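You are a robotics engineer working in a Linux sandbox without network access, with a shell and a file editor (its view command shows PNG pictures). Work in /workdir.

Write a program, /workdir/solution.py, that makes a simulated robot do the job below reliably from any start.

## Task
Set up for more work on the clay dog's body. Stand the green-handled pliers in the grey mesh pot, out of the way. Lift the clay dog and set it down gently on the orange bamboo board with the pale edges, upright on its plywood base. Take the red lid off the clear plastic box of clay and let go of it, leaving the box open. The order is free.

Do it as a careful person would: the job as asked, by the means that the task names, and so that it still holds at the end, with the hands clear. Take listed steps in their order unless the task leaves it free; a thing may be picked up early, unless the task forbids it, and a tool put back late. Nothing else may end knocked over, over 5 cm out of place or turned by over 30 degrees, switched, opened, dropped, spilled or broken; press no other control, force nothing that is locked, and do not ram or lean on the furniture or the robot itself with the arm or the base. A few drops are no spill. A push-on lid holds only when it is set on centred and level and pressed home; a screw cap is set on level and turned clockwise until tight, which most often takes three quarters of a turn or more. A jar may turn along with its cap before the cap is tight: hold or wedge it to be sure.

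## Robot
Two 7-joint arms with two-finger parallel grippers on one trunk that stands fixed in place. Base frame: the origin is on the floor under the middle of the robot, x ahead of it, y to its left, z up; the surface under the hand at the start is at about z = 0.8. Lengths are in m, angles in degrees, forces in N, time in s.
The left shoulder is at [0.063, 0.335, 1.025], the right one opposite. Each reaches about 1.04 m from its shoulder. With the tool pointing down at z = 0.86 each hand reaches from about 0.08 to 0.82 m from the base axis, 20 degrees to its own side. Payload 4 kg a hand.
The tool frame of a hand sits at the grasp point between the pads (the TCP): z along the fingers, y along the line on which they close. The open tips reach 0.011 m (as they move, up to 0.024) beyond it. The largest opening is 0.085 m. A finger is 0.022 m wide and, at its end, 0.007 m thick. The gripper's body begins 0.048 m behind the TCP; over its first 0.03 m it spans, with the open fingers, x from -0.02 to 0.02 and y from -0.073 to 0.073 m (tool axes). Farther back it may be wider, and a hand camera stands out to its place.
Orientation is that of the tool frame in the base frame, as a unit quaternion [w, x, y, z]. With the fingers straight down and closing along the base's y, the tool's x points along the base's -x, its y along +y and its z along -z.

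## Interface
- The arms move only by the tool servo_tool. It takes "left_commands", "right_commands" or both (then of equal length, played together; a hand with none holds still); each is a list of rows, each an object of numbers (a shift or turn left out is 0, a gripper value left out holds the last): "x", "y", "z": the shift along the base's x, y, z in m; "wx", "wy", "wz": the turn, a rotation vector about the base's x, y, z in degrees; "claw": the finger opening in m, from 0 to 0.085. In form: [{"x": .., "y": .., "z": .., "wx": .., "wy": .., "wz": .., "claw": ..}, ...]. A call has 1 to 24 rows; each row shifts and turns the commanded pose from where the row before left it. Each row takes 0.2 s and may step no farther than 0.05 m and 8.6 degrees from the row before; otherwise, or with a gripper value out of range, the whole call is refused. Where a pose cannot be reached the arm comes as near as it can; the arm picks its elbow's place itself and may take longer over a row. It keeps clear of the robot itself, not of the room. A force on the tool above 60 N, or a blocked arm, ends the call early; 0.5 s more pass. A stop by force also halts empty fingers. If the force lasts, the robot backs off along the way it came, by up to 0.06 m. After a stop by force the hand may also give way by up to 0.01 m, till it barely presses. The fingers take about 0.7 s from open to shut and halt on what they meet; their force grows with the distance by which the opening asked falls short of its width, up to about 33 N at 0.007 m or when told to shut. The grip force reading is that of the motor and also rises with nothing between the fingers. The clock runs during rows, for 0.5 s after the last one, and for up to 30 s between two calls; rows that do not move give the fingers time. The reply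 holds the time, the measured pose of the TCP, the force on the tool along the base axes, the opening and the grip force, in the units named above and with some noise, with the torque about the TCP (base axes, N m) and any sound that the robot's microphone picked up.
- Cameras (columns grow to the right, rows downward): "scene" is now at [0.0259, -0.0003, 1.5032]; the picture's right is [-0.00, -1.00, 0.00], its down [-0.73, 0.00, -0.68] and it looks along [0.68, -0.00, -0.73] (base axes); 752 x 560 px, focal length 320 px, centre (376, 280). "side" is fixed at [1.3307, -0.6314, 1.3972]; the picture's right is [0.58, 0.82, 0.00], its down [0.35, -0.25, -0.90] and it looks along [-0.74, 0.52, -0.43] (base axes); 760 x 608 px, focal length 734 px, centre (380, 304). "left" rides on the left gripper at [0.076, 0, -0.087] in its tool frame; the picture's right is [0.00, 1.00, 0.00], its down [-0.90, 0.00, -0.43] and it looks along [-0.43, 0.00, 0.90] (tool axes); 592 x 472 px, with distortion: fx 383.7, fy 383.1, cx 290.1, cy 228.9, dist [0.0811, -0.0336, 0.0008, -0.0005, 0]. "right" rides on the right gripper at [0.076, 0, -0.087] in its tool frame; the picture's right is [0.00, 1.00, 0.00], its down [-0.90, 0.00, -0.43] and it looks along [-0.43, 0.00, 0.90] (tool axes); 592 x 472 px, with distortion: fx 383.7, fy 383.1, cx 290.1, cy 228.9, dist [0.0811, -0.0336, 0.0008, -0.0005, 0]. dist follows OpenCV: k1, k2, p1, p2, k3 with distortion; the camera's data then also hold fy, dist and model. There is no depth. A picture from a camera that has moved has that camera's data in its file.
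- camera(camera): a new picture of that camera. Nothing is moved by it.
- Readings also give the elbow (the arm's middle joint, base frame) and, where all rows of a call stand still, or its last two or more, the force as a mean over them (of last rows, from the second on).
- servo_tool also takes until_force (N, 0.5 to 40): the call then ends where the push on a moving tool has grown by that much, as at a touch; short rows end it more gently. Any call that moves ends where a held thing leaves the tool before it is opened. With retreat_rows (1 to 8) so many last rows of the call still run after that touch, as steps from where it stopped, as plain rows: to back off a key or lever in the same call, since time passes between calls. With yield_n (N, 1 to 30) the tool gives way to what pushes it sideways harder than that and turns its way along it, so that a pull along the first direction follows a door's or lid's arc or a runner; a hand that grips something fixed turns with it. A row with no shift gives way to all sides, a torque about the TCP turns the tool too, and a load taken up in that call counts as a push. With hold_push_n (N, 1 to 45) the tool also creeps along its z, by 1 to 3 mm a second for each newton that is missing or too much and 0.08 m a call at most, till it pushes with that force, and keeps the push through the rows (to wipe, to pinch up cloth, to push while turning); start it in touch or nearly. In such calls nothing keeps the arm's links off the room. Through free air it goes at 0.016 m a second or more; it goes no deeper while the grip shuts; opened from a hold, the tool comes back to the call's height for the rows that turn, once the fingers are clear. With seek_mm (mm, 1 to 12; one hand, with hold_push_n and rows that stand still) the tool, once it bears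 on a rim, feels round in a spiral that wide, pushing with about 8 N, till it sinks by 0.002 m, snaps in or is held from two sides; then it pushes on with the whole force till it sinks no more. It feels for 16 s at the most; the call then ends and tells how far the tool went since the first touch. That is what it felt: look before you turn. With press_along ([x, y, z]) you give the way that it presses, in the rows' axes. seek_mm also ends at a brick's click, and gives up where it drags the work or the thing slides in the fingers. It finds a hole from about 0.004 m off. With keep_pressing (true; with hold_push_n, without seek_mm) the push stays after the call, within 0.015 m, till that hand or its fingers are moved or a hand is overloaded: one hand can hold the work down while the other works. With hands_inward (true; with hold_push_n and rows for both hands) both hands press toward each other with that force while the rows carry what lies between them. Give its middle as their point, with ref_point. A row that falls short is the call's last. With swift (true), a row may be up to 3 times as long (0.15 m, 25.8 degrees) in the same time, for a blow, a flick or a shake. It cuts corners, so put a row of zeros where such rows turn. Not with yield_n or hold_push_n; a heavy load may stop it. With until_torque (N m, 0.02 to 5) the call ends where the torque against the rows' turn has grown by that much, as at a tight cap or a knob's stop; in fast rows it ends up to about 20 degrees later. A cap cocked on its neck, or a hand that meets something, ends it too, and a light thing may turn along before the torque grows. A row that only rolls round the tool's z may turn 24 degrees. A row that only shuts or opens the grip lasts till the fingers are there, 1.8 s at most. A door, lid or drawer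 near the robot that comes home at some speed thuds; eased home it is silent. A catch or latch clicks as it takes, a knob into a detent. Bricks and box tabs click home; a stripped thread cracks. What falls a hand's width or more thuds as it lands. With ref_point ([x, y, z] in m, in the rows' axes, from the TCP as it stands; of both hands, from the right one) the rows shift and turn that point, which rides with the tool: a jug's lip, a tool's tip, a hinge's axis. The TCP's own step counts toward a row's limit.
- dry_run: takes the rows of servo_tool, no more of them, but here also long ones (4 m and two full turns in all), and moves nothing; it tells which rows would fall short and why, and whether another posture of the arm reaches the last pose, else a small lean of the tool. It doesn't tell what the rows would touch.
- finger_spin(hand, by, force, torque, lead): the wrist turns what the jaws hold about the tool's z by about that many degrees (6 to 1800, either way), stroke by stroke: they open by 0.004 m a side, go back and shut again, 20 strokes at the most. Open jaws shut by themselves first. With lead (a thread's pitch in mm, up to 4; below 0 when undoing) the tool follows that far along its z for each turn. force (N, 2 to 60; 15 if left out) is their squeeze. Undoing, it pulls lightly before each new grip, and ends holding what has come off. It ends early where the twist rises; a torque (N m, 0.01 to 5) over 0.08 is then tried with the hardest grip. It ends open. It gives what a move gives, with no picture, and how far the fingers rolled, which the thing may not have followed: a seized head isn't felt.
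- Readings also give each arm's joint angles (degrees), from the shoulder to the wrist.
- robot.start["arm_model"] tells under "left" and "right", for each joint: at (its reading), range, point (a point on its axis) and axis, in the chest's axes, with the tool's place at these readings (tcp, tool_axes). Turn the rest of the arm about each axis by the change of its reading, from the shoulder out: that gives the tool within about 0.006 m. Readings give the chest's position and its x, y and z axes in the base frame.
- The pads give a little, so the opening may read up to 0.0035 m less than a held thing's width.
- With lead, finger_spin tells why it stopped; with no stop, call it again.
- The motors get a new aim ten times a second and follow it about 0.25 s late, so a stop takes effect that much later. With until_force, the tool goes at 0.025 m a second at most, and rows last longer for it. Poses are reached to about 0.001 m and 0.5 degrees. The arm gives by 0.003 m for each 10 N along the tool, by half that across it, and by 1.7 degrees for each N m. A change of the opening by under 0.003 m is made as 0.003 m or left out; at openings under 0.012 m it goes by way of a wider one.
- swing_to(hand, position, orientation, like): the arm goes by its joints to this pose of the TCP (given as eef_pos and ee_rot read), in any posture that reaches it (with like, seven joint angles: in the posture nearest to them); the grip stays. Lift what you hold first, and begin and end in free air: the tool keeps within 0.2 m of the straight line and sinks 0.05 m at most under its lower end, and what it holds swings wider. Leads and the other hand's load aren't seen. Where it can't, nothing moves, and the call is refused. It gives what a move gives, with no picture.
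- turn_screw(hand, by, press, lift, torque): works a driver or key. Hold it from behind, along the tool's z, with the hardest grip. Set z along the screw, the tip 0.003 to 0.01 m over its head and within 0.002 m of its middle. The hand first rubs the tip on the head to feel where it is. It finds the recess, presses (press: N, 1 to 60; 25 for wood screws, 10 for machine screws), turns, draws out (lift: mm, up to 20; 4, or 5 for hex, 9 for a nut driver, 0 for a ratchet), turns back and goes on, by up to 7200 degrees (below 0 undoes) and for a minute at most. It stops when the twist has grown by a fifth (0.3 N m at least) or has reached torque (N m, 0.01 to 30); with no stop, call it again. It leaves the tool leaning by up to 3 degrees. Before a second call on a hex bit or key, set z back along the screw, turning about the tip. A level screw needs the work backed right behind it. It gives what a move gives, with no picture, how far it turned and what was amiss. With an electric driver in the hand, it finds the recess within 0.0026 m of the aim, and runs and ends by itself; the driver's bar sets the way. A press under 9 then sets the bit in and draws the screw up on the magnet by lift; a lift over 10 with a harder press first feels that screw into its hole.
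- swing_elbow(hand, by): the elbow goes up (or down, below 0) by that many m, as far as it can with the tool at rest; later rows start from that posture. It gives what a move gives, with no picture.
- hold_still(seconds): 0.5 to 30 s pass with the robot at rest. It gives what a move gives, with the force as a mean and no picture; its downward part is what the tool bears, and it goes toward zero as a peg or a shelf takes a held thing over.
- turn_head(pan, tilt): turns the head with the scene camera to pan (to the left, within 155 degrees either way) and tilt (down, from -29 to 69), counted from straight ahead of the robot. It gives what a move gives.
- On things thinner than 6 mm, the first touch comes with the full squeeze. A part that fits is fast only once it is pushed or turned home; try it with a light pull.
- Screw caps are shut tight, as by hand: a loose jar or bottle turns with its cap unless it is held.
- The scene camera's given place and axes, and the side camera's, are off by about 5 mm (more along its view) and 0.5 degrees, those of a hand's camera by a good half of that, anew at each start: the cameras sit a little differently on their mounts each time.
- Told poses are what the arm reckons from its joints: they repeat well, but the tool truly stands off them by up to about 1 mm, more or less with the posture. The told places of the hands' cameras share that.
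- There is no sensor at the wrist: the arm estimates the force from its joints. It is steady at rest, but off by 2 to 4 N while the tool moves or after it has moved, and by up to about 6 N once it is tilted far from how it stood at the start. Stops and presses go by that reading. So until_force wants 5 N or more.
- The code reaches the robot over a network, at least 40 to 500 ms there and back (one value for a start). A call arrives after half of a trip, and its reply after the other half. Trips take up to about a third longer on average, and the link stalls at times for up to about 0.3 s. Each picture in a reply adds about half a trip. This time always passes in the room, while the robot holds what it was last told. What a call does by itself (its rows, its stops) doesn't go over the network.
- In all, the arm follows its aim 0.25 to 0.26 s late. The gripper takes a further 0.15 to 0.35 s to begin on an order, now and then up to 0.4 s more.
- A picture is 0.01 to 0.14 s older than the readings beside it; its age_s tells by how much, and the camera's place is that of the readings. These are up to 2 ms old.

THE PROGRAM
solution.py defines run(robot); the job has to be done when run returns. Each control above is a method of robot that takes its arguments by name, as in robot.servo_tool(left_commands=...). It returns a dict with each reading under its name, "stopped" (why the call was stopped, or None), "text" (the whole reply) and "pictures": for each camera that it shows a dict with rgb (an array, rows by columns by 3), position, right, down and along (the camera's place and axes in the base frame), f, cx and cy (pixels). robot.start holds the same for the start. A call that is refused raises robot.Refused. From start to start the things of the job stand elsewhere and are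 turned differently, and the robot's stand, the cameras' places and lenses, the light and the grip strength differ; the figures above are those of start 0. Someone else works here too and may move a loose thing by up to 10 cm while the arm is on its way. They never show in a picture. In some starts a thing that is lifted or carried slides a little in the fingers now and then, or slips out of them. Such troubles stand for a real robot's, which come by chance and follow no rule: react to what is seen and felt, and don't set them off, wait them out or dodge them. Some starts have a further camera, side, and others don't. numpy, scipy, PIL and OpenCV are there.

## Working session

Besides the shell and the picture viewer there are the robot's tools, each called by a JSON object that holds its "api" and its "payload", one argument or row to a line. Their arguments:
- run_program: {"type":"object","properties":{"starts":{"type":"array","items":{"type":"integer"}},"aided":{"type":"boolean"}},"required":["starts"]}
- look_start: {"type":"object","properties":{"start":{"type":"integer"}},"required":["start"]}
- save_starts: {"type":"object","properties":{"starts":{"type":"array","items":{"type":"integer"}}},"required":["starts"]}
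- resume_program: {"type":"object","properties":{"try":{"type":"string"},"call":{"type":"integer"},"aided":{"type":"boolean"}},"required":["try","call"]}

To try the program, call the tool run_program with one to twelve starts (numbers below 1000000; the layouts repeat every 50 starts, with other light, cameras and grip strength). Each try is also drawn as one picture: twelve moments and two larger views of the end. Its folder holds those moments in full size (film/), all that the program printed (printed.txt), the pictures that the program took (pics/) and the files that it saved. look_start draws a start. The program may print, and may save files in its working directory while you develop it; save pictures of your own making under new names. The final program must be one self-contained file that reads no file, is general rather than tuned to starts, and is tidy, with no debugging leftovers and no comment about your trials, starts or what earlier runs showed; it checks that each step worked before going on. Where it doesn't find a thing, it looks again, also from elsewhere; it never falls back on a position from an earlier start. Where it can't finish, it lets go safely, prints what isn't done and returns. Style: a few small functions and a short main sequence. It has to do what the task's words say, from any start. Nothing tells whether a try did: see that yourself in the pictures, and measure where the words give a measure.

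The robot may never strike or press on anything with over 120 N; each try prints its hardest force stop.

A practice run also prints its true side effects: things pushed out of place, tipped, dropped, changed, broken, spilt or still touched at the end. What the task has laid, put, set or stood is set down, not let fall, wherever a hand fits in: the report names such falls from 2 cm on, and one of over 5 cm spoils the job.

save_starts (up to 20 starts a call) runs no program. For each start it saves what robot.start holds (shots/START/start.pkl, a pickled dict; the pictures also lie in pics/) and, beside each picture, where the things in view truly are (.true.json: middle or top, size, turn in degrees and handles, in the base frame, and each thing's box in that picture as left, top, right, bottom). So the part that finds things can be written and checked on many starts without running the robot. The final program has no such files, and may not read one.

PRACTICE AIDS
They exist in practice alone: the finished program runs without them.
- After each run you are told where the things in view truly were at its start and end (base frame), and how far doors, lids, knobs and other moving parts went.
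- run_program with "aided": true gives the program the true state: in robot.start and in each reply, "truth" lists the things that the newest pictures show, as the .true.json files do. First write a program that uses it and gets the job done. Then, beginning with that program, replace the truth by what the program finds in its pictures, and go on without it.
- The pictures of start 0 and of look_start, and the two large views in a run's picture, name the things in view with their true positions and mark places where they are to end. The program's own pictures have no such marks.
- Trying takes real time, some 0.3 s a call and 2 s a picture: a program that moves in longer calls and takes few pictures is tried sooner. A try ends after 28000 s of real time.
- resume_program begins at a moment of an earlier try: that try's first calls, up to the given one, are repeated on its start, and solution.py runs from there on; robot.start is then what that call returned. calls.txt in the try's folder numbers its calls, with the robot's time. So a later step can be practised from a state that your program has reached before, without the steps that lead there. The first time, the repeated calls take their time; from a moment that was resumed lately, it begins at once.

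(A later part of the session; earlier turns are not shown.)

```bash
cd /workdir; cat act.py; ls runs | tail -30
```

```text
# ---------------------------------------------------------------- the hands

class Unfinished(Exception):
    pass


FINGERS_DOWN = np.diag([1.0, -1.0, -1.0])
OPEN, TIP, WRIST, FOLD, STRETCH = 0.085, 0.024, 0.309, 0.28, 0.72
REST_JOINTS, FLIPPED_JOINTS = [0, -12, 15, 80, 0, 87, 8], [70, 50, -26, 113, -82, -93, 9]
ELBOW_OUT_JOINTS = [44, 18, -23, 109, -40, -36, -52]


def heading(azimuth):
    return turn('z', azimuth)[:, 0]


def azimuth_of(v):
    return np.degrees(np.arctan2(v[1], v[0]))


def leaning(azimuth, lean, roll=0):
    """Orientation of a hand whose camera stands out toward the azimuth and whose fingers lean that way."""
    return turn('ZXY', azimuth, roll, -lean) @ FINGERS_DOWN


def tilted(down):
    """Orientation of a hand, tilted the shortest way so that this direction in tool axes points down."""
    return FINGERS_DOWN @ Rotation.align_vectors([UP], [down])[0].as_matrix()


class Hand:
    def __init__(self, robot, side, readings):
        self.robot, self.side, self.readings = robot, side, readings
        self.sign = 1 if side == 'left' else -1
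        self.shoulder = np.array([0.063, 0.335 * self.sign, 1.025])
        self.shift, self.shift_score, self.gripped_at = np.zeros(3), 0, None

    def call(self, control, **arguments):
        reply = getattr(self.robot, control)(**arguments)
        self.readings.update(reply)
        return reply

    @property
    def position(self):
        return np.array(self.readings[self.side + '_eef_pos'])

    @property
    def rotation(self):
        return Rotation.from_quat(np.roll(self.readings[self.side + '_ee_rot'], -1)).as_matrix()

    @property
    def width(self):
        return self.readings[self.side + '_gripper_width']

    @property
    def joints(self):
        return np.array(self.readings[self.side + '_joint angles'])

    @property
    def holds(self):
        return self.gripped_at is not None and self.width > 0.007

    def bearing(self, position):
        return azimuth_of(position[:2] - self.shoulder[:2])

    def wrist(self, position, rotation):
        return position - rotation[:, 2] * WRIST - self.shoulder

    def reaches(self, position, rotation):
        return np.linalg.norm(self.wrist(position, rotation)) < STRETCH

    def in_reach(self, position, rotation, limits=(FOLD, STRETCH)):
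        """The position, shifted toward or away from the shoulder as far as the arm's reach asks."""
        wrist = self.wrist(position, rotation)
        radius, bounds = np.hypot(*wrist[:2]), np.sqrt(np.maximum(np.square(limits) - wrist[2] ** 2, 0))
        return position + wrist * [1, 1, 0] * (np.clip(radius, *bounds) / radius - 1)

    def rows(self, position, rotation, count):
        """Steps to a pose, as straight as the reach allows, turning the way round that the wrist allows."""
        start, ends = self.position, (self.rotation, rotation)
        spins = [azimuth_of((r @ tilted(-r[2]).T)[:, 0]) for r in ends]
        spin = wrap(spins[1] - spins[0])
        wound = spin - self.sign * self.joints[6] - wrap(self.bearing(position) - self.bearing(start))
        if abs(spin) > 45 and abs(wound) > 180:
            spin -= 360 * np.sign(wound)
        spans = [FOLD, STRETCH] + [np.linalg.norm(self.wrist(*pose)) for pose in zip((start, position), ends)]
        parts = np.linspace(0, 1, count + 1)
        turns = [turn('z', spins[0] + spin * t) @ tilted(-ends[0][2] * (1 - t) - ends[1][2] * t) for t in parts]
        places = [self.in_reach(start + (position - start) * t, r, (min(spans), max(spans))) for t, r in zip(parts, turns)]
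        return np.c_[np.diff(places, axis=0),
                     [Rotation.from_matrix(b @ a.T).as_rotvec(degrees=True) for a, b in zip(turns, turns[1:])]]

    def move(self, position, rotation=None, step=0.04, claw=None, touch=None):
        """Go to a pose, or until a touch of this force. Tells whether it got there."""
        rotation = self.rotation if rotation is None else rotation
        sizes = np.linalg.norm(self.rows(position, rotation, 40).reshape(-1, 2, 3), axis=2)
        count = int(40 * (sizes / [step, min(7, step * 300)]).max()) + 1
        rows = [dict(zip(('x', 'y', 'z', 'wx', 'wy', 'wz'), row), **({} if claw is None else {'claw': claw}))
                for row in self.rows(position, rotation, count).tolist()]
        guard = {'until_force': touch} if touch else {}
        stopped = any(self.call('servo_tool', **{self.side + '_commands': rows[i:i + 24]}, **guard)['stopped']
                      for i in range(0, count, 24))
        return not stopped and np.linalg.norm(position - self.position) < 0.015

    def nudge(self, shift, **options):
        return self.move(self.position + shift, **options)

    def rise(self, height):
        if height > self.position[2]:
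            self.move(self.in_reach(np.r_[self.position[:2], height], self.rotation))

    def lower(self, height):
        """Go down until the fingers or their load rest on something, to this height at the lowest."""
        for _ in range(4):
            before = self.position[2]
            if self.nudge(UP * (height - before), step=0.004, touch=5.5) or before - self.position[2] < 0.003:
                break

    def swing(self, position, rotation, joints):
        if self.position[2] < 1.07:
            raise Unfinished('the %s hand cannot get clear' % self.side)
        try:
            self.call('swing_to', hand=self.side, position=position.tolist(), like=joints,
                      orientation=np.roll(Rotation.from_matrix(rotation).as_quat(), 1).tolist())
        except self.robot.Refused:
            self.move(position, rotation)

    def grip(self, thinnest, thickest):
        """Shut the fingers. Tells whether what lies between them is as thick as expected."""
        self.gripped_at = self.position, self.rotation
        self.call('servo_tool', **{self.side + '_commands': [{'claw': 0}]})
        return thinnest < self.width < thickest

    def let_go(self, opening, back):
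        """Open the fingers and draw them back along their length."""
        self.gripped_at = None
        self.call('servo_tool', **{self.side + '_commands': [{'claw': opening}]})
        self.nudge(-self.rotation[:, 2] * back, step=0.015)

    def put_back(self):
        """Set what the hand still holds down where it was taken."""
        if self.holds:
            position, rotation = self.gripped_at
            self.move(np.r_[position[:2], max(position[2], self.position[2])], rotation, step=0.02)
            self.lower(position[2] - 0.005)
            self.let_go(min(self.width + 0.012, OPEN), 0.048)

    def look(self):
        """A picture of the hand's camera; its place is corrected from the clearest sight of the fingertips so far."""
        self.call('hold_still', seconds=0.5)
        picture = dict(self.call('camera', camera=self.side)['pictures'][self.side])
        picture['position'] = np.array(picture['position'], float)
        if self.width > OPEN - 0.001 and self.shift_score < 0.42:
            shift, score = camera_shift(picture, self.position, self.rotation)
            if score > max(self.shift_score, 0.3):
                self.shift, self.shift_score = shift, score
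        picture['position'] += self.rotation @ self.shift
        return picture

    def aim(self, target, distance, azimuth=None, lean=30):
        """Point the camera at a target from above, leaning as far as the arm's reach asks."""
        for lean in range(lean, 80, 5):
            rotation = leaning(self.bearing(target) if azimuth is None else azimuth, lean)
            position = target - rotation @ ([0.076, 0, -0.087] + np.array([-0.43, 0, 0.9]) * distance)
            if self.reaches(position, rotation):
                break
        self.rise(min(position[2], 1.1) - 0.002)
        self.move(position, rotation, claw=OPEN)

    def park(self):
        """Go up and aside, into the arm's resting posture."""
        position, rotation = np.array([0.37, 0.47 * self.sign, 1.27]), leaning(15 * self.sign, 25)
        flipped = self.joints[5] < 20
        self.rise(1.22 if flipped else 1.12)
        if not flipped and np.linalg.norm(position - self.position) > 0.01:
            self.move(position, rotation, claw=OPEN)
        if np.abs(self.joints - REST_JOINTS).max() > 35:
            self.swing(position, rotation, REST_JOINTS)


# ---------------------------------------------------------------- finding things

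VIEWPOINTS = np.array([(0.5, 0.3), (0.8, 0.15), (0.5, 0.0), (0.5, -0.3), (0.65, 0.45), (0.7, -0.2), (0.55, -0.55)])
LEFT_SIDE, FAR_SIDE, MIDDLE, RIGHT_SIDE = VIEWPOINTS[:4]


def sure(found, least):
    pose, score = found
    return pose if score > least else None


def pot_in(picture, near, reach):
    return sure(locate(cue_of(picture, grey), POT, near, reach, [BENCH], [0]), 0.33)


def see_pot(hand, near, reach):
    return pot_in(hand.look(), near, reach)


def see_board(hand, near, reach):
    return sure(locate(cue_of(hand.look(), pale), BOARD, near, reach, [BOARD_TOP], range(-90, 90, 2)), 0.25)


def see_lid(hand, near, reach, model=LID, heights=(LID_ON, LID_OFF)):
    return sure(locate(cue_of(hand.look(), red), model, near, reach, heights, range(-90, 90, 6)), 0.45)


def resting(cue, model, near, reach, board, height=0):
    """Locate a thing that rests on the bench, on the board or, beside the board, on the turntable."""
    fits = [locate(cue, model, near, reach, [level + height]) for level in (BENCH, TURNTABLE, BOARD_TOP)]
    return max(((pose, score - 0.3 * (within(board, pose[:3]) != (pose[2] >= BOARD_TOP))) for pose, score in fits),
               key=lambda fit: fit[1])


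def see_pliers(board, hand, near, reach):
    """The pose of lying pliers, with the angle by which they are open as a fifth number."""
    cue, best = cue_of(hand.look(), green), (None, 0)
    for opening in range(0, WIDE_OPEN + 1, 4):
        model = np.c_[hinged(PLIERS, 1, opening), PLIERS[:, 3]]
        pose, score = resting(cue, model, near, reach, board, 0.0055)
        best = (np.r_[pose, opening], score) if score > best[1] else best
        if score > 0.7:
            break
    return sure(best, 0.45)


def see_dog(board, hand, near, reach):
    first = hand.look()
    clear = first['position'][2] - 1.03
    hand.nudge(hand.rotation[:, 1] * clear * 0.1)
    return sure(resting(solid_of(first, hand.look(), clear * 0.6), DOG, near, reach, board), 0.5)


def find(hand, see, name, near, height=BENCH, distance=0.38):
    """A thing's pose from a close look, searching from one viewpoint after another."""
    for spot in [near[:2], *sorted(VIEWPOINTS, key=lambda v: abs(np.linalg.norm(v - near[:2]) - 0.2))[:4]]:
        hand.aim(np.r_[spot, height], distance + 0.12)
        pose = see(hand, spot, 0.35)
        if pose is not None:
            hand.aim(np.r_[pose[:2], max(height, pose[2])], distance)
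            pose = see(hand, pose, 0.12)
        if pose is not None:
            return pose
    raise Unfinished('the %s cannot be seen' % name)


def same(pose, other, distance, angle=10):
    return other is not None and np.linalg.norm(pose[:2] - other[:2]) < distance and abs(wrap(pose[3] - other[3])) < angle


def within(board, points):
    """Which of the points lie over the board."""
    return (np.abs((points - board[:3]) @ turn('z', board[3]))[..., :2] < [0.175, 0.1175]).all(-1)


# ---------------------------------------------------------------- the pliers

NOSE, WIDE_OPEN = np.array([0.067, 0, 0]), 32


def handle_spot(side):
    return np.array([-0.083, side * 0.022, 0])


def handle_of(pliers, side):
    """The spot to pinch on one handle of lying pliers, and the heading of that half."""
    yaw = pliers[3] + pliers[4] * (side < 0)
    return place(np.r_[pliers[:3], yaw], [handle_spot(side)])[0], yaw


def pliers_grasp(pliers, side, lean, roll):
    """The hand's pose with the lowest part of its pads round the handle."""
    spot, yaw = handle_of(pliers, side)
    rotation = leaning(yaw + 180, lean, roll)
    return spot - rotation @ [-0.011 * np.sin(np.radians(lean)), 0, TIP / 2], rotation


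def plan_pliers(hand, pliers, board):
    """The handle and the least lean of the hand that reach it, if any. The hand may roll far only past the board's edge."""
    options = []
    for side, lean, roll in product((-1, 1), range(-32, 1, 4), range(-26, 27, 2)):
        position, rotation = pliers_grasp(pliers, side, lean, roll)
        low_finger = position + rotation @ [0, np.copysign(0.004, -rotation[2, 1]), TIP / 2]
        free = pliers[2] > BOARD_TOP and not within(board, low_finger + np.outer([-0.013, 0.013], rotation[:, 0])).any()
        wound = abs(wrap(azimuth_of(rotation[:, 0]) - hand.bearing(position)))
        if abs(roll) <= (26 if free else 10) and wound < 163 and hand.reaches(position + UP * 0.03, rotation):
            options.append((abs(roll) * (0.5 if free else 2) - lean - 10 * free, (side, lean, roll)))
    return min(options)[1] if options else None


def sweep_pliers(hand, pliers):
    """Push the far handle round into reach with shut fingers, briskly, so that the turntable stays behind."""
    side = np.copysign(1, heading(pliers[3] + 90) @ heading(hand.bearing(pliers)))
    spot, yaw = handle_of(pliers, side)
    outward = heading(yaw + 90) * side
    for lean in range(30, 66, 5):
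        rotation = leaning(hand.bearing(spot), lean)
        start = spot + heading(yaw) * 0.01 + outward * 0.027 - UP * 0.003 - rotation @ [-0.011, 0, TIP]
        if hand.reaches(start + UP * 0.04, rotation):
            break
    if hand.move(start + UP * 0.04, rotation, claw=0) and hand.move(start, step=0.005, touch=5):
        hand.nudge(-outward * 0.075, step=0.03)


def take_pliers(hand, pliers, board):
    """Pick the pliers up by one handle. Gives its side, and the pinched spot and the pliers' axes in the tool frame."""
    plan = plan_pliers(hand, pliers, board)
    if plan is None:
        sweep_pliers(hand, pliers)
        return None
    position, rotation = pliers_grasp(pliers, *plan)
    hand.move(hand.in_reach(position + UP * 0.15, rotation), rotation)
    hand.move(position - rotation[:, 2] * 0.06, rotation, claw=0.021)
    for gap, tolerance in ((0.03, 0.015), (0, 0.008), (None, 0.008)):
        seen = see_pliers(board, hand, pliers, 0.03)
        if not same(pliers, seen, tolerance):
            break
        if gap is not None:
            pliers = seen
            position, rotation = pliers_grasp(pliers, *plan)
            if not hand.move(position - rotation[:, 2] * gap, rotation, step=0.01 if gap else 0.003, touch=5):
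                hand.nudge(-rotation[:, 2] * 0.0007)
        elif hand.grip(0.007, 0.017):
            spot, yaw = handle_of(pliers, plan[0])
            pinch = (spot - hand.position) @ rotation * [1, 0, 1]
            hand.nudge(UP * 0.025, step=0.01)
            if hand.holds:
                return plan[0], pinch, rotation.T @ turn('z', yaw)
    hand.let_go(0.024, 0.04)
    return None


def fit_pliers(pictures, side, anchor, position, rotation, spread):
    """Where the pliers' pivot is and how they are turned, near a guess for an anchor point on them.

    A second picture is one of the holding hand, which sees their shaded side."""
    views = [(cue_of(picture, colour), axes(picture)[0]) for picture, colour in zip(pictures, (green, shaded_green))]

    def posed(changes):
        turns = rotation @ Rotation.from_rotvec(changes[..., 3:6], degrees=True).as_matrix()
        return position + changes[..., :3] @ rotation.T - turns @ anchor, turns

    def score(changes):
        places, turns = posed(changes)
        points = hinged(HANDLES, side, np.clip(changes[:, 6] + WIDE_OPEN / 2, 0, WIDE_OPEN))
        points = places[:, None] + points @ turns.transpose(0, 2, 1)
        fit = sum(weight * cue(points + across * offset).mean(1) for cue, across in views
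                  for offset, weight in ((-0.009, -0.4), (-0.002, 0.5), (0.002, 0.5), (0.009, -0.4)))
        return fit / len(views) - 0.015 * ((changes[:, :6] / spread) ** 2).sum(1)
    scatter = np.r_[spread, WIDE_OPEN / 2]
    change, quality = climb(score, np.random.default_rng(0).normal(size=(20000, 7)) * scatter, scatter / 4)
    return *posed(change), quality


def stands_in(pot, picture):
    spread = [0.004, 0.02, 0.02, 90, 25, 25]
    pivot, rotation, quality = fit_pliers([picture], 1, NOSE, pot[:3] + UP * 0.006, turn('y', 90), spread)
    return quality > 0.5 and np.linalg.norm(pivot + rotation @ NOSE - pot[:3]) < 0.05 and rotation[2, 0] < -0.7


def fetch_pliers(hand, held, pot):
    """Bring the level pliers near the robot and point them to its left, where the wrist can tip them down."""
    hand.rise(1.0)
    near, bearing = hand.shoulder + heading(hand.bearing(pot)) * 0.38 - UP * 0.025, hand.bearing(pot)
    for rotation in hand.rotation, turn('z', bearing + 105 - azimuth_of(hand.rotation @ held[:, 0])) @ hand.rotation:
        hand.move(hand.in_reach(near, rotation), rotation, step=0.03)


def hang_pliers(hand, side, held, pivot, target, step):
    """Bring the pivot to the target, nose down, so that the jaws clear the pot's rim whether they are shut or open."""
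    rotation = tilted(held @ heading(side * WIDE_OPEN / 2))
    rotation = turn('z', hand.bearing(target) - 75 - azimuth_of(rotation[:, 2])) @ rotation
    hand.move(target - rotation @ pivot, rotation, step=step)


def insert_pliers(hand, watcher, side, pinch, held, pot):
    """Lower the pliers into the pot in stages, while both hands watch; a miss starts them again from the top."""
    heights, stage, spot = BENCH + np.array([0.225, 0.195, 0.172, 0.135]), 0, handle_spot(side)
    pivot = pinch - held @ spot
    fetch_pliers(hand, held, pot)
    for _ in range(16):
        hang_pliers(hand, side, held, pivot, np.r_[pot[:2], heights[stage]], 0.01 if stage else 0.03)
        if not hand.holds:
            return pot
        if stage == 0:
            watcher.aim(pot[:3] + UP * 0.18, 0.4, azimuth=70, lean=65)
        pictures = watcher.look(), hand.look()
        seen = pot_in(pictures[0], pot, 0.15)
        at, rotation, quality = fit_pliers(pictures, side, spot, hand.position + hand.rotation @ pinch,
                                           hand.rotation @ held, [0.008, 0.002, 0.003, 6, 10, 6])
        if quality > 0.4:
            pivot, held = (at - hand.position) @ hand.rotation, hand.rotation.T @ rotation
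        at, nose = hand.position + [pivot, pivot + held @ NOSE] @ hand.rotation.T
        aligned = seen is not None and np.hypot(*(at - seen[:3])[:2]) < 0.014 and np.hypot(*(nose - seen[:3])[:2]) < 0.031
        pot, stage, above = pot if seen is None else seen, stage + 1 if aligned else 0, hand.position[2] - at[2]
        if stage == len(heights):
            hand.lower(BENCH + 0.055 + above)
            if hand.position[2] < BENCH + 0.088 + above:
                hand.nudge(UP * 0.001)
                return pot
            stage = 0
        if stage == 0:
            hand.rise(heights[0] + above - 0.005)
    raise Unfinished('the pliers do not go into the pot')


def stow_pliers(left, right):
    pot, board, pliers = find(left, see_pot, 'pot', LEFT_SIDE), FAR_SIDE, FAR_SIDE
    for _ in range(12):
        board = find(left, see_board, 'board', board, BOARD_TOP)
        pliers = find(left, partial(see_pliers, board), 'pliers', pliers)
        taken = take_pliers(left, pliers, board)
        if taken:
            pot = insert_pliers(left, right, *taken, pot)
            left.let_go(0.024, 0.07)
            left.rise(1.15)
            picture = right.look()
            seen = pot_in(picture, pot, 0.1)
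            if seen is not None and stands_in(seen, picture):
                return
            right.park()
            left.park()
            pliers = (pliers[:2] + pot[:2]) / 2
    raise Unfinished('the pliers do not stay in the fingers')


# ---------------------------------------------------------------- the dog

PLINTH = [(x, y, 0) for x in (-0.108, 0.108) for y in (-0.05, 0.028)]
LIFT, FACING = 0.028, 205


def still_there(hand, dog, part):
    """Whether a stereo look from where the hand is shows this part of the dog in its place."""
    step = hand.rotation @ [0.007, 0, 0.0034]
    hand.nudge(-step, step=0.004)
    first = hand.look()
    hand.nudge(step, step=0.004)
    poses = dog + np.outer([-0.006, 0, 0.006], np.r_[heading(dog[3] + 90), 0])
    return max(solid_of(first, hand.look(), 0.05)(place(poses, part)) @ part[:, 3]) > 0.6


def take_by_chest(hand, dog):
    """Come down round the dog's chest, with the camera toward its tail wherever the wrist turns that far."""
    toward_tail = abs(wrap(dog[3] - hand.bearing(dog))) > 35
    position = place(dog, [(0.012, -0.02, 0.16)])[0]
    hand.move(position + UP * 0.13, leaning(dog[3] + 180, 0) if toward_tail else leaning(dog[3], 25))
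    if not hand.move(position, step=0.02, touch=5) and hand.position[2] > position[2] + 0.006:
        return False
    return still_there(hand, dog, CHEST - [0.06 * toward_tail, 0, 0, 0]) and hand.grip(0.046, 0.06)


def take_by_flank(hand, dog):
    """Take the dog from its right side, by back and belly. With the elbow out, the shoulder bears it far away."""
    position, rotation = place(dog, [(0, -0.017, 0.152)])[0], leaning(dog[3] + 90, 82) @ turn('z', -90)
    beside = position - rotation[:, 2] * 0.07
    hand.swing(beside + UP * 0.24, rotation, ELBOW_OUT_JOINTS)
    hand.move(beside, rotation, step=0.03)
    return (still_there(hand, dog, FLANK) and hand.move(position, rotation, step=0.005, touch=6)
            and still_there(hand, dog, FLANK) and hand.grip(0.054, 0.078))


def carry_dog(hand, dog, route):
    """Lift the held dog, carry it low along the route and set it down: at its end, or where it starts to slip."""
    (position, rotation), width = hand.gripped_at, hand.width
    for pose in [dog, *route]:
        spin = turn('z', pose[3] - dog[3])
        target = pose[:3] + spin @ (position - dog[:3]) + UP * LIFT
        if not hand.move(target, spin @ rotation, step=0.005 if pose is dog else 0.022) or hand.width < width * 0.75:
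            break
    if hand.holds:
        hand.lower(position[2] - dog[2] + BENCH - 0.015)


def stage_dog(hand, dog, stage):
    if take_by_chest(hand, dog):
        carry_dog(hand, dog, [np.r_[stage[:2], dog[2:]], np.r_[stage[:2], dog[2], stage[3]], stage])


def board_dog(hand, dog, board):
    goal = np.r_[place(board, [(-0.026, -0.005, 0)])[0], board[3] + FACING]
    if take_by_flank(hand, dog):
        carry_dog(hand, dog, [np.r_[dog[:2], BOARD_TOP, dog[3]], goal])


def move_dog(left, right):
    """The right hand stands the dog near the turntable, head to the robot; from there the left reaches the board."""
    board = find(left, see_board, 'board', FAR_SIDE, BOARD_TOP)
    left.park()
    stage = np.array([board[0] - 0.388, -0.27, BENCH, board[3] + FACING])
    hand, near = right, np.r_[RIGHT_SIDE, BENCH + 0.17]
    for _ in range(12):
        dog = find(hand, partial(see_dog, board), 'dog', near, near[2], 0.3)
        if dog[2] > BENCH and hand is left:
            seen = see_board(left, board, 0.005)
            board = find(left, see_board, 'board', board, BOARD_TOP) if seen is None else seen
        if dog[2] == BOARD_TOP and within(board, place(dog, PLINTH)).all():
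            return
        if hand is (left if dog[2] > BENCH or same(stage, dog, 0.08, 20) else right):
            board_dog(left, dog, board) if hand is left else stage_dog(right, dog, stage)
            near, arrived = hand.position, hand is right and hand.holds
            hand.let_go(OPEN, 0.11)
            if hand is left:
                hand.park()
            if not arrived:
                continue
        else:
            near = dog[:3] + UP * 0.17
        hand.park()
        hand = right if hand is left else left
    raise Unfinished('the dog does not stay in the fingers')


# ---------------------------------------------------------------- the lid

BEFORE_THE_BOX = np.array([0.38, -0.15, 1.2]), leaning(20, 40)


@contextmanager
def box_held(hand, box):
    """Hold the box by its near end, under the lid, and leave it again by the same way. Tells whether it is held."""
    rotation, trail = leaning(box[3], 70), []

    def spot(back, above):
        trail.append(place(np.r_[box[:2], BENCH, box[3]], [(-back, 0, 0.0185 + above)])[0])
        return trail[-1]
    hand.move(*BEFORE_THE_BOX)
    hand.swing(spot(0.071, 0.27), rotation, FLIPPED_JOINTS)
    try:
        seen = see_lid(hand, box, 0.1, LID, [LID_ON]) if hand.move(spot(0.101, 0.08), rotation) else None
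        in_place, box = same(box, seen, 0.02), seen
        yield (in_place and hand.move(spot(0.101, 0.02), touch=6)
               and same(box, see_lid(hand, box, 0.1, LID_END_ON, [LID_ON]), 0.02)
               and hand.move(spot(0.076, 0.002), touch=6) and hand.move(spot(0.056, 0), touch=6) and hand.grip(0.07, 0.083))
    finally:
        hand.let_go(OPEN, 0)
        for position in trail[::-1]:
            hand.move(position, rotation, step=0.01 if position[2] < LID_ON else 0.04)
        hand.swing(*BEFORE_THE_BOX, REST_JOINTS)


def pinch_lid(hand, lid):
    """Pinch the raised rim of the lid's right side."""
    rim, rotation = place(np.r_[lid[:2], LID_ON, lid[3]], [(-0.035, -0.043, TIP)])[0], leaning(lid[3], -10)
    hand.move(rim + [0.03, 0, 0.14], rotation, claw=0.03)
    hand.move(rim + UP * 0.025, rotation)
    hand.lower(LID_OFF + TIP - 0.02)
    hand.nudge(UP * 0.0008)
    return hand.grip(0.008, 0.017)


def remove_lid(hand, holder, box):
    """Pull the lid off the held box and lay it to the right of it. Tells whether it lies clear of the box."""
    lid, width = box, holder.width
    for _ in range(5):
        lid = find(hand, see_lid, 'lid', lid)
        if np.linalg.norm((lid - box)[:2]) > 0.09:
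            return True
        if pinch_lid(hand, lid):
            hand.move(np.r_[hand.position[:2], LID_ON + TIP + 0.032], step=0.002)
            if holder.width < width - 0.003:
                hand.put_back()
                return False
            if hand.holds:
                hand.nudge(place(box, [(0.015, -0.13, 0)])[0] * [1, 1, 0] - lid[:3] * [1, 1, 0], step=0.03)
            if hand.holds:
                hand.lower(LID_OFF + TIP - 0.02)
        hand.let_go(0.03, 0.025)
        hand.move(np.r_[hand.position[:2], LID_ON + 0.08], leaning(lid[3], 15))
    return False


def open_box(left, right):
    box = MIDDLE
    for _ in range(4):
        box = find(left, see_lid, 'box', box)
        left.park()
        with box_held(right, box) as held:
            done = held and remove_lid(left, right, box)
            left.park()
        right.park()
        if done:
            return
    raise Unfinished('the lid does not come off')


# ---------------------------------------------------------------- the job

def clear(hands):
    for hand in hands:
        hand.put_back()
        hand.park()


def run(robot):
    readings = dict(robot.start)
    hands = Hand(robot, 'left', readings), Hand(robot, 'right', readings)
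    to_do = {stow_pliers: 'pliers in the pot', move_dog: 'dog on the board', open_box: 'lid off the box'}
    try:
        for step in list(to_do):
            clear(hands)
            step(*hands)
            del to_do[step]
    except (Unfinished, robot.Refused) as reason:
        print('Not done: %s (%s)' % (', '.join(to_do.values()), reason))
    with suppress(Unfinished, robot.Refused):
        clear(hands)
023_start64
023_start66
023_start67
023_start69
023_start70
023_start72
024_start54
024_start57
024_start62
024_start63
024_start66
025_start0
025_start13
025_start2
025_start4
026_start13
026_start2
026_start4
027_start100
027_start101
027_start102
027_start103
027_start105
027_start73
027_start74
027_start75
027_start76
027_start77
027_start78
027_start79
```

```bash
cd /workdir; cat see.py; cat dbg.py; cat mk.sh lg.sh sm.sh
```

```text
from contextlib import contextmanager, suppress
from functools import partial
from itertools import product

import cv2
import numpy as np
from scipy.spatial.transform import Rotation

UP = np.array([0.0, 0.0, 1.0])
BENCH, TURNTABLE, BOARD_TOP = 0.8, 0.855, 0.866
LID_ON, LID_OFF = 0.868, 0.827


# ---------------------------------------------------------------- geometry

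def unit(v):
    return v / np.linalg.norm(v)


def wrap(angle):
    return (angle + 180) % 360 - 180


def turn(axes, *angles):
    return Rotation.from_euler(axes, angles if len(angles) > 1 else angles[0], degrees=True).as_matrix()


def place(pose, points):
    """Base-frame points for one or many poses (x, y, z, yaw)."""
    pose, (x, y, z) = np.asarray(pose)[..., None], np.asarray(points).T[:3]
    c, s = np.cos(np.radians(pose[..., 3, :])), np.sin(np.radians(pose[..., 3, :]))
    return np.stack([pose[..., 0, :] + c * x - s * y, pose[..., 1, :] + s * x + c * y, pose[..., 2, :] + z], -1)


# ---------------------------------------------------------------- shapes

def shape(inside, outside):
    """Rows of x, y, z (given in mm) and a weight: where a thing's cue is to show, and where not."""
    return np.vstack([np.c_[np.array(points) / 1000, np.full(len(points), sign / len(points))]
                      for points, sign in ((inside, 1), (outside, -1))])


def outline(half_x, half_y, corner, z, count=32):
    """Points round a rectangle with rounded corners."""
    angle = (np.arange(count) + 0.5) * 2 * np.pi / count
    normal = np.c_[np.cos(angle), np.sin(angle)]
    core = np.clip(normal * 1.5, -1, 1) * [half_x - corner, half_y - corner]
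    straight = np.abs(normal) * 1.5 >= 1
    return [(*xy, z) for xy in core + corner * np.array([unit(n) for n in normal * straight])]


def ring(radius, z, count=24):
    return [(radius * np.cos(a), radius * np.sin(a), z) for a in np.arange(count) * 2 * np.pi / count]


def handles(offsets):
    """Points along both handles of the pliers, from the pivot, with the nose along x."""
    x = np.arange(-108, -25, 8)
    y = np.interp(x, [-115, -100, -80, -60, -40, -24], [19, 21.5, 22, 20.5, 16.5, 11])
    radius = np.interp(x, [-116, -100, -80, -24], [1, 5, 5.5, 4.5])
    return [(a, side * (b + k * r), 0) for side in (-1, 1) for k in offsets for a, b, r in zip(x, y, radius)]


def both(points):
    return [(x, side * y, z) for side in (-1, 1) for x, y, z in points]


SPINE = [(-90, -32, 167, 20), (-70, -23, 177, 25), (-50, -18, 186, 24), (-30, -18, 185, 25), (-10, -19, 182, 28),
         (10, -19, 181, 28), (30, -17, 184, 30), (48, -14, 188, 30)]
HEAD = [(x, y, 236) for x in (66, 84) for y in (12, 28, 44, 58)]
DOG = shape([(x, y + k * w, top - 18 - 20 * abs(k)) for x, y, top, w in SPINE for k in (-0.8, -0.4, 0, 0.4, 0.8)]
            + [(x, y, top - 16) for x, y, top in HEAD] * 2,
            [(x, y + k * w, 141) for x, y, top, w in SPINE[:-1] for k in (-1.3, 1.3)] * 2
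            + [(x, y, top + 22) for x, y, top, w in SPINE] * 3 + [(-114, y, 141) for y in (-50, -35, -20)] * 2
            + [(x, y, 218) for x in (42, 108) for y in (10, 25, 40)] * 2)
CHEST = shape(list(product((20, 30, 40), (-32, -18, -4), [155])),
              list(product((20, 30, 40), (-58, 22), [140])) + [(x, -18, 205) for x in (20, 30)])
FLANK = shape(list(product((-52, -43, -34, -25), (-30, -25), [150])),
              list(product((-52, -43, -34, -25), (-52, -58), [120])) + [(x, -28, 205) for x in (-45, -30)])
PLIERS = shape(handles((-0.6, 0, 0.6)) + both([(-112, 19.5, 0), (-27, 12, 0)]) * 3,
               handles((-1.5, 1.5)) + both([(-119, 18.5, 0), (-20, 9.5, 0)]) * 3)
HANDLES = np.array(handles([0]) + both([(-111, 19.7, 0)])) / 1000
POT = shape(ring(39, 97, 32) * 3 + ring(36, 4, 24) + ring(15, 5, 8), ring(45, 97, 32) + ring(33, 97, 32) + ring(50, 5, 16))
LID = shape(outline(82, 46, 24, -2) + outline(83, 47, 24, -15) + outline(60, 25, 10, -4, 16),
            outline(91, 55, 30, -9) + outline(100, 64, 36, -9))
LID_END_ON = shape(outline(80, 44, 24, -3) + outline(83, 47, 24, -6) + both([(-86, 5, -24), (-86, 15, -24)]) * 4,
                   [point for point in outline(89, 53, 28, 0) + outline(97, 60, 34, 2) if point[0] > -50]
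                   + both([(-88, 5, -37), (-88, 15, -37), (-86, 32, -27), (-70, 54, -17)]) * 2)
BOARD = shape(both([(x, y, 0) for x in (-168, -160, -130, -60, -20, 20, 60, 130, 160, 168) for y in (100, 113)]),
              both([(x, y, 0) for x in (-160, -120, -80, -40, 0, 40, 80, 110) for y in (80, 90, 123)]
                   + [(x, 106, 0) for x in (-181, 181)] * 2 + [(x, 108, 0) for x in (-93, 93)] * 3))


def hinged(points, side, opening):
    """Points of the pliers with the handle opposite to this side swung out, by one or many angles."""
    return np.where(points[:, 1:2] * side < 0, place(np.multiply.outer(opening, [0, 0, 0, side]), points), points[:, :3])


def fingers(gap):
    """Points beside the edges of the open fingertips, in the tool frame; gap is their distance from the edge."""
    return both([(9.7 + gap, y, 9.5) for y in (44, 46, 48)] + [(x, 42.5 - gap, 11.3) for x in (-5, 0, 5)]
                + [(-11, 42.5 - gap, z) for z in (-10, -3, 4)] + [(11, 49 + gap, z) for z in (0, 5)])


FINGERS = shape(fingers(0.5) + fingers(1.5), fingers(-0.5) + fingers(-1.5))


# ---------------------------------------------------------------- seeing

def ramp(value, low, high):
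    return np.clip((value - low) / (high - low), 0, 1)


def green(r, g, b):
    return ramp((g - r) / (g + r + 10), -0.09, 0.04) * ramp(g, 150, 100) * ramp(b / (g + 5), 0.2, 0.4)


def shaded_green(r, g, b):
    return ramp((g - r) / (g + r + 10), -0.05, 0.02) * ramp(g, 120, 70)


def grey(r, g, b):
    blue = b / (r + 8)
    return ramp(blue - np.percentile(blue, 25), 0.05, 0.45)


def red(r, g, b):
    return ramp((r - 2 * g + b) / (r + 15), 0.07, 0.26) * ramp((r - b) / (r + 15), 0.07, 0.23)


def pale(r, g, b):
    return ramp(g / (r + 30), 0.4, 0.85)


def warm(r, g, b):
    return np.sqrt(ramp(r - b, 0, 100))


def axes(picture):
    return np.array([picture['right'], picture['down'], picture['along']])


def lens(picture):
    return (np.array([[picture['f'], 0, picture['cx']], [0, picture.get('fy', picture['f']), picture['cy']], [0, 0, 1]]),
            np.array(picture.get('dist', np.zeros(5)), float))


def cue_of(picture, colour):
    """A function that tells for base-frame points how strongly the picture shows the colour there."""
    matrix, distortion = lens(picture)
    rgb = cv2.GaussianBlur(picture['rgb'].astype(np.float32), (0, 0), 0.8)
    strength = np.pad(cv2.undistort(colour(*rgb.transpose(2, 0, 1)), matrix, distortion), 1)
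    to_pixels = (matrix @ axes(picture)).T

    def cue(points):
        q = (points - picture['position']) @ to_pixels
        pixel = np.clip(q[..., :2] / np.maximum(q[..., 2:], 1e-3) + 1.5, 0, np.array(strength.shape[::-1]) - 1).astype(int)
        return strength[pixel[..., 1], pixel[..., 0]]
    return cue


def solid_of(first, second, nearest):
    """A function that tells which points lie under the surface that two pictures show in stereo."""
    baseline = second['position'] - first['position']
    across = unit(baseline)
    down = unit(np.cross(first['along'], across))
    frame = np.array([across, down, np.cross(across, down)])
    f, scale = first['f'], first['f'] * np.linalg.norm(baseline)
    reach, size = int(np.ceil(scale / nearest / 16)) * 16, max(first['rgb'].shape)
    matrix = np.array([[f, 0, size / 2 + reach], [0, f, size / 2], [0, 0, 1]])
    pair = [cv2.remap(p['rgb'], *cv2.initUndistortRectifyMap(*lens(p), frame @ axes(p).T, matrix, (size + reach, size),
                                                            cv2.CV_32FC1), cv2.INTER_CUBIC) for p in (first, second)]
    disparity = cv2.StereoSGBM_create(0, reach, 5, P1=600, P2=2400, disp12MaxDiff=1, uniquenessRatio=10,
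                                      speckleWindowSize=100, speckleRange=1).compute(*pair) / 16
    v, u = np.nonzero((disparity > 3) & (pair[0].max(2) > 25))
    cloud = (np.c_[u - matrix[0, 2], v - matrix[1, 2], np.full(len(u), f)] * (scale / f / disparity[v, u])[:, None]
             @ frame + first['position'])

    def cell(points):
        return tuple(np.moveaxis(np.clip((points[..., :2] + [0, 0.8]) / 0.002, 0, 799).astype(int), -1, 0))
    top = np.full((800, 800), BENCH, np.float32)
    np.maximum.at(top, cell(cloud), cloud[:, 2].astype(np.float32))
    top = cv2.medianBlur(cv2.morphologyEx(top, cv2.MORPH_CLOSE, np.ones((3, 3))), 3)
    return lambda points: ramp(top[cell(points)] - points[..., 2], -0.006, 0.006)


def climb(score, guesses, spread):
    """The best of the guesses after a random search that narrows step by step, and its score."""
    random, guesses = np.random.default_rng(0), np.array(guesses, float)
    for step in range(9):
        best = guesses[np.argsort(-score(guesses))[:20]]
        noise = random.normal(size=(1500, len(spread))) * spread * 0.7 ** step
        guesses = np.vstack([best, best[random.integers(len(best), size=len(noise))] + noise])
    scores = score(guesses)
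    return guesses[scores.argmax()], scores.max()


def locate(cue, model, near, reach, heights, yaws=range(0, 360, 6)):
    """The pose (x, y, z, yaw) within reach of a place at which the model fits the cue best, and how well."""
    step = 0.003
    half = int(np.hypot(*model.T[:2]).max() / step) + 2
    span = np.arange(-int(reach / step) - half, int(reach / step) + half + 1) * step
    grid = np.stack(np.meshgrid(span + near[0], span + near[1], 0, indexing='ij'), -1)[:, :, 0]
    levels = np.round(model[:, 2] / 0.02) * 0.02
    guesses = []
    for height in heights:
        layers = {level: cv2.blur(cue(grid + UP * (height + model[levels == level, 2].mean())).astype(np.float32), (2, 2))
                  for level in set(levels)}
        for yaw in yaws:
            cells, fit = np.round(place([0, 0, 0, yaw], model)[:, :2] / step).astype(int) + half, 0
            for level, layer in layers.items():
                kernel = np.zeros((2 * half + 1,) * 2, np.float32)
                np.add.at(kernel, tuple(cells[levels == level].T), model[levels == level, 3])
                fit = fit + cv2.matchTemplate(layer, kernel, cv2.TM_CCORR)
            i, j = np.unravel_index(fit.argmax(), fit.shape)
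            guesses.append([*grid[i + half, j + half, :2], height, yaw])
    return climb(lambda poses: cue(place(poses, model)) @ model[:, 3], guesses, [0.004, 0.004, 0, 3])


def camera_shift(picture, position, rotation):
    """How far a hand's camera sits from its told place, in tool axes, from where it sees the open fingertips."""
    cue = cue_of(picture, warm)
    grid = np.stack(np.meshgrid(*[np.arange(-0.009, 0.01, 0.0015)] * 3), -1).reshape(-1, 3)
    return climb(lambda shifts: cue(position + (FINGERS[:, :3] - shifts[:, None]) @ rotation.T) @ FINGERS[:, 3],
                 grid, [0.001] * 3)


# ======== practice logging (not part of the final program)
import pickle as _pk, sys as _sys
_G={}; _T={}; _N=[0]; _H={}
def _log(*a):
    with open('log.txt','a') as f: print(*a,file=f)
def _r(v,n=3): return '['+' '.join(('%.*f'%(n,x)) for x in v)+']'
_NAMES={'pliers':'long-nosed pliers','pot':'tool pot','lid':'lid','board':'bamboo board','dog':'clay dog model'}
def _truth(what):
    t=_T.get(_NAMES[what])
    if t is None: return None
    c=np.array(t['centre']); y=t.get('yaw') or 0
    if what=='pliers': return np.r_[place([*c,y],[[.024,.0105,0]])[0],y]
    if what=='pot': return np.r_[c[:2],c[2]-.049,0]
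    if what=='lid': return np.r_[c[:2],c[2]+.009,y]
    if what=='board': return np.r_[c[:2],.866,y+90]
    if what=='dog': return np.r_[c[:2],c[2]-.123,y+90]
_call=Hand.call
def _dcall(self,control,**a):
    _H[self.side]=self
    rep=_call(self,control,**a); _N[0]+=1
    if control=='swing_elbow': _log('elbow',_state(self),_r(self.readings[self.side+'_elbow'],2))
    t=rep.get('truth') or []
    if isinstance(t,dict): t=t.get('things',[])
    if control=='camera':
        for x in t:
            o=_T.get(x['name'])
            if o and x['name'] in _NAMES.values() and np.linalg.norm(np.subtract(o['centre'],x['centre']))>.012 and not any(h.holds and h.width<.075 for h in _H.values()) and _G.get(x['name'])==_G.get('n'):
                _log('  MOVED #%d'%_N[0],x['name'],o['centre'],o.get('yaw'),'->',x['centre'],x.get('yaw'))
            _T[x['name']]=x; _G[x['name']]=_G.get('n') if not any(h.holds and h.width<.075 for h in _H.values()) else -1
    return rep
Hand.call=_dcall
def _state(h):
    l=h.readings; s=h.side
    st=(l.get('stopped') or ''); st='TOUCH' if 'changed' in st else st[:90]
    return '#%d t%.0f %s %s F%s w%.4f q%s %s'%(_N[0],l['clock'],s[0].upper(),_r(h.position),_r(l[s+'_ft_force'],0)+(' M'+_r(l[s+'_moment'],2) if h.holds and h.width>.04 else ''),h.width,_r(l[s+'_joint angles'],0),st)
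def _who():
    f=_sys._getframe(2)
    while f.f_code.co_name in ('nudge','_dmove','lower','rise'): f=f.f_back
    return f.f_code.co_name
_move=Hand.move
def _dmove(self,position,rotation=None,**k):
    R=self.rotation if rotation is None else rotation
    ok=_move(self,position,rotation,**k); e=np.linalg.norm(self.position-position)*1000; a=np.degrees(Rotation.from_matrix(R@self.rotation.T).magnitude())
    _log(_who(),_state(self),'ERR %.0f %.0f'%(e,a) if not self.readings.get('stopped') and (e>4 or a>2) else ''); return ok
Hand.move=_dmove
_grip=Hand.grip
def _dgrip(self,*a): r=_grip(self,*a); _G['n']=_N[0]; _log(_who(),'GRIP',r,_state(self)); return r
Hand.grip=_dgrip
_swing=Hand.swing
def _dswing(self,*a): _swing(self,*a); _log(_who(),'swing',_state(self))
Hand.swing=_dswing
_solid=solid_of
def solid_of(a,b,n):
    f=_solid(a,b,n)
    if n>.061: return f
    def g(p): r=f(p); _log('   THERE %.2f'%max(r@(CHEST if r.shape[1]==len(CHEST) else FLANK)[:,3])); return r
    return g
_look=Hand.look
def _dlook(self):
    P=_look(self); _pk.dump((P,dict(_T),{k:v for k,v in self.readings.items() if k not in('pictures','truth','arm_model')},self.side),open('%03d_%s.pkl'%(_N[0],_who()),'wb')); return P
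Hand.look=_dlook
_locate=locate; _resting=resting
def locate(cue,model,*a,**k):
    p,s=_locate(cue,model,*a,**k)
    return (p,s) if model.shape in (DOG.shape,PLIERS.shape) else _seen(model,p,s)
def resting(cue,model,*a): return _seen(model,*_resting(cue,model,*a))
def _seen(model,p,s):
    what=[n for n,m in (('pliers',PLIERS),('pot',POT),('lid',LID),('lid',LID_END_ON),('board',BOARD),('dog',DOG)) if m.shape==model.shape][0]
    t=_truth(what); sym={'pot':.01,'lid':180,'board':180}.get(what,360)
    _log('  SEE #%d'%_N[0],what,_r(p[:3]),'%.0f'%p[3],'score %.2f'%s,'' if t is None else 'err %s %.1f tilt %s'%(_r((p-t)[:3]*1000,1),(p[3]-t[3]+sym/2)%sym-sym/2,_T[_NAMES[what]].get('tilt'))); return p,s
def _wrap(name,fmt):
    f=globals()[name]
    def g(*a,**k):
        r=f(*a,**k); _log('  ',name,fmt(r,a)); return r
    g.__name__=name; globals()[name]=g
_wrap('plan_pliers',lambda r,a:r)
def _fp(r,a):
    t=_T.get('long-nosed pliers'); e=''
    if t and a[1]<0: e=' err%s tilt %s/%.0f'%(_r((r[0]+r[1]@[-.024,-.0105,0]-t['centre'])*1000,0),t['tilt'],np.degrees(np.arccos(r[1][2,2])))
    return 'd%s rot%s%s q%.2f'%(_r(a[4].T@(r[0]+r[1]@a[2]-a[3])*1000,1),_r(Rotation.from_matrix(a[4].T@r[1]).as_rotvec(degrees=True),0),e,r[2])
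_wrap('fit_pliers',_fp)
#!/bin/bash
cat see.py act.py $@ > solution.py; python3 -c "import solution"
#!/bin/bash
# lg.sh rundir [q]  compact log
if [ "$2" = q ]; then cat $1/log.txt; else sed -E 's/ q\[[^]]*\]//' $1/log.txt; fi | sed -E 's/0\.([0-9]{3})/.\1/g;s/ tilt 0$//;s/  +/ /g'
#!/bin/bash
# sm.sh rundir... : only the notable lines, then a one-line digest
for d in "$@"; do echo "== $d $(cat $d/printed.txt | head -3)"; ./lg.sh $d | awk '
/GRIP True/ {g=g" "substr($1,1,9)":"$NF; next}
/THERE/ {t=t" "$2; next}
/fit_pl/ {q=q" "$NF; next}
/plan_/ {p=p $2 $3 $4 $5; next}
/SEE/ { s=$0; sub(/.*score /,"",s); split(s,a," "); if(!($3 in lo)||a[1]+0<lo[$3]) lo[$3]=a[1]+0; e=$0; if (sub(/.*err \[/,"",e)) {gsub(/\]/," ",e); split(e,b," "); m=sqrt(b[1]^2+b[2]^2+b[3]^2); if ((m>9 || b[4]>5 || b[4]<-5) && !($3=="pliers" && a[1]<.5) && !($3=="lid" && m<12)) print}; next}
/GRIP|ERR [0-9][0-9]|MOVED| the |block/ {print}
END {s=""; for(k in lo) s=s" "k":"lo[k]; print "   ",p,"|"g,"| there"t,"|"q,"|"s}' | cut -c1-260; done
```

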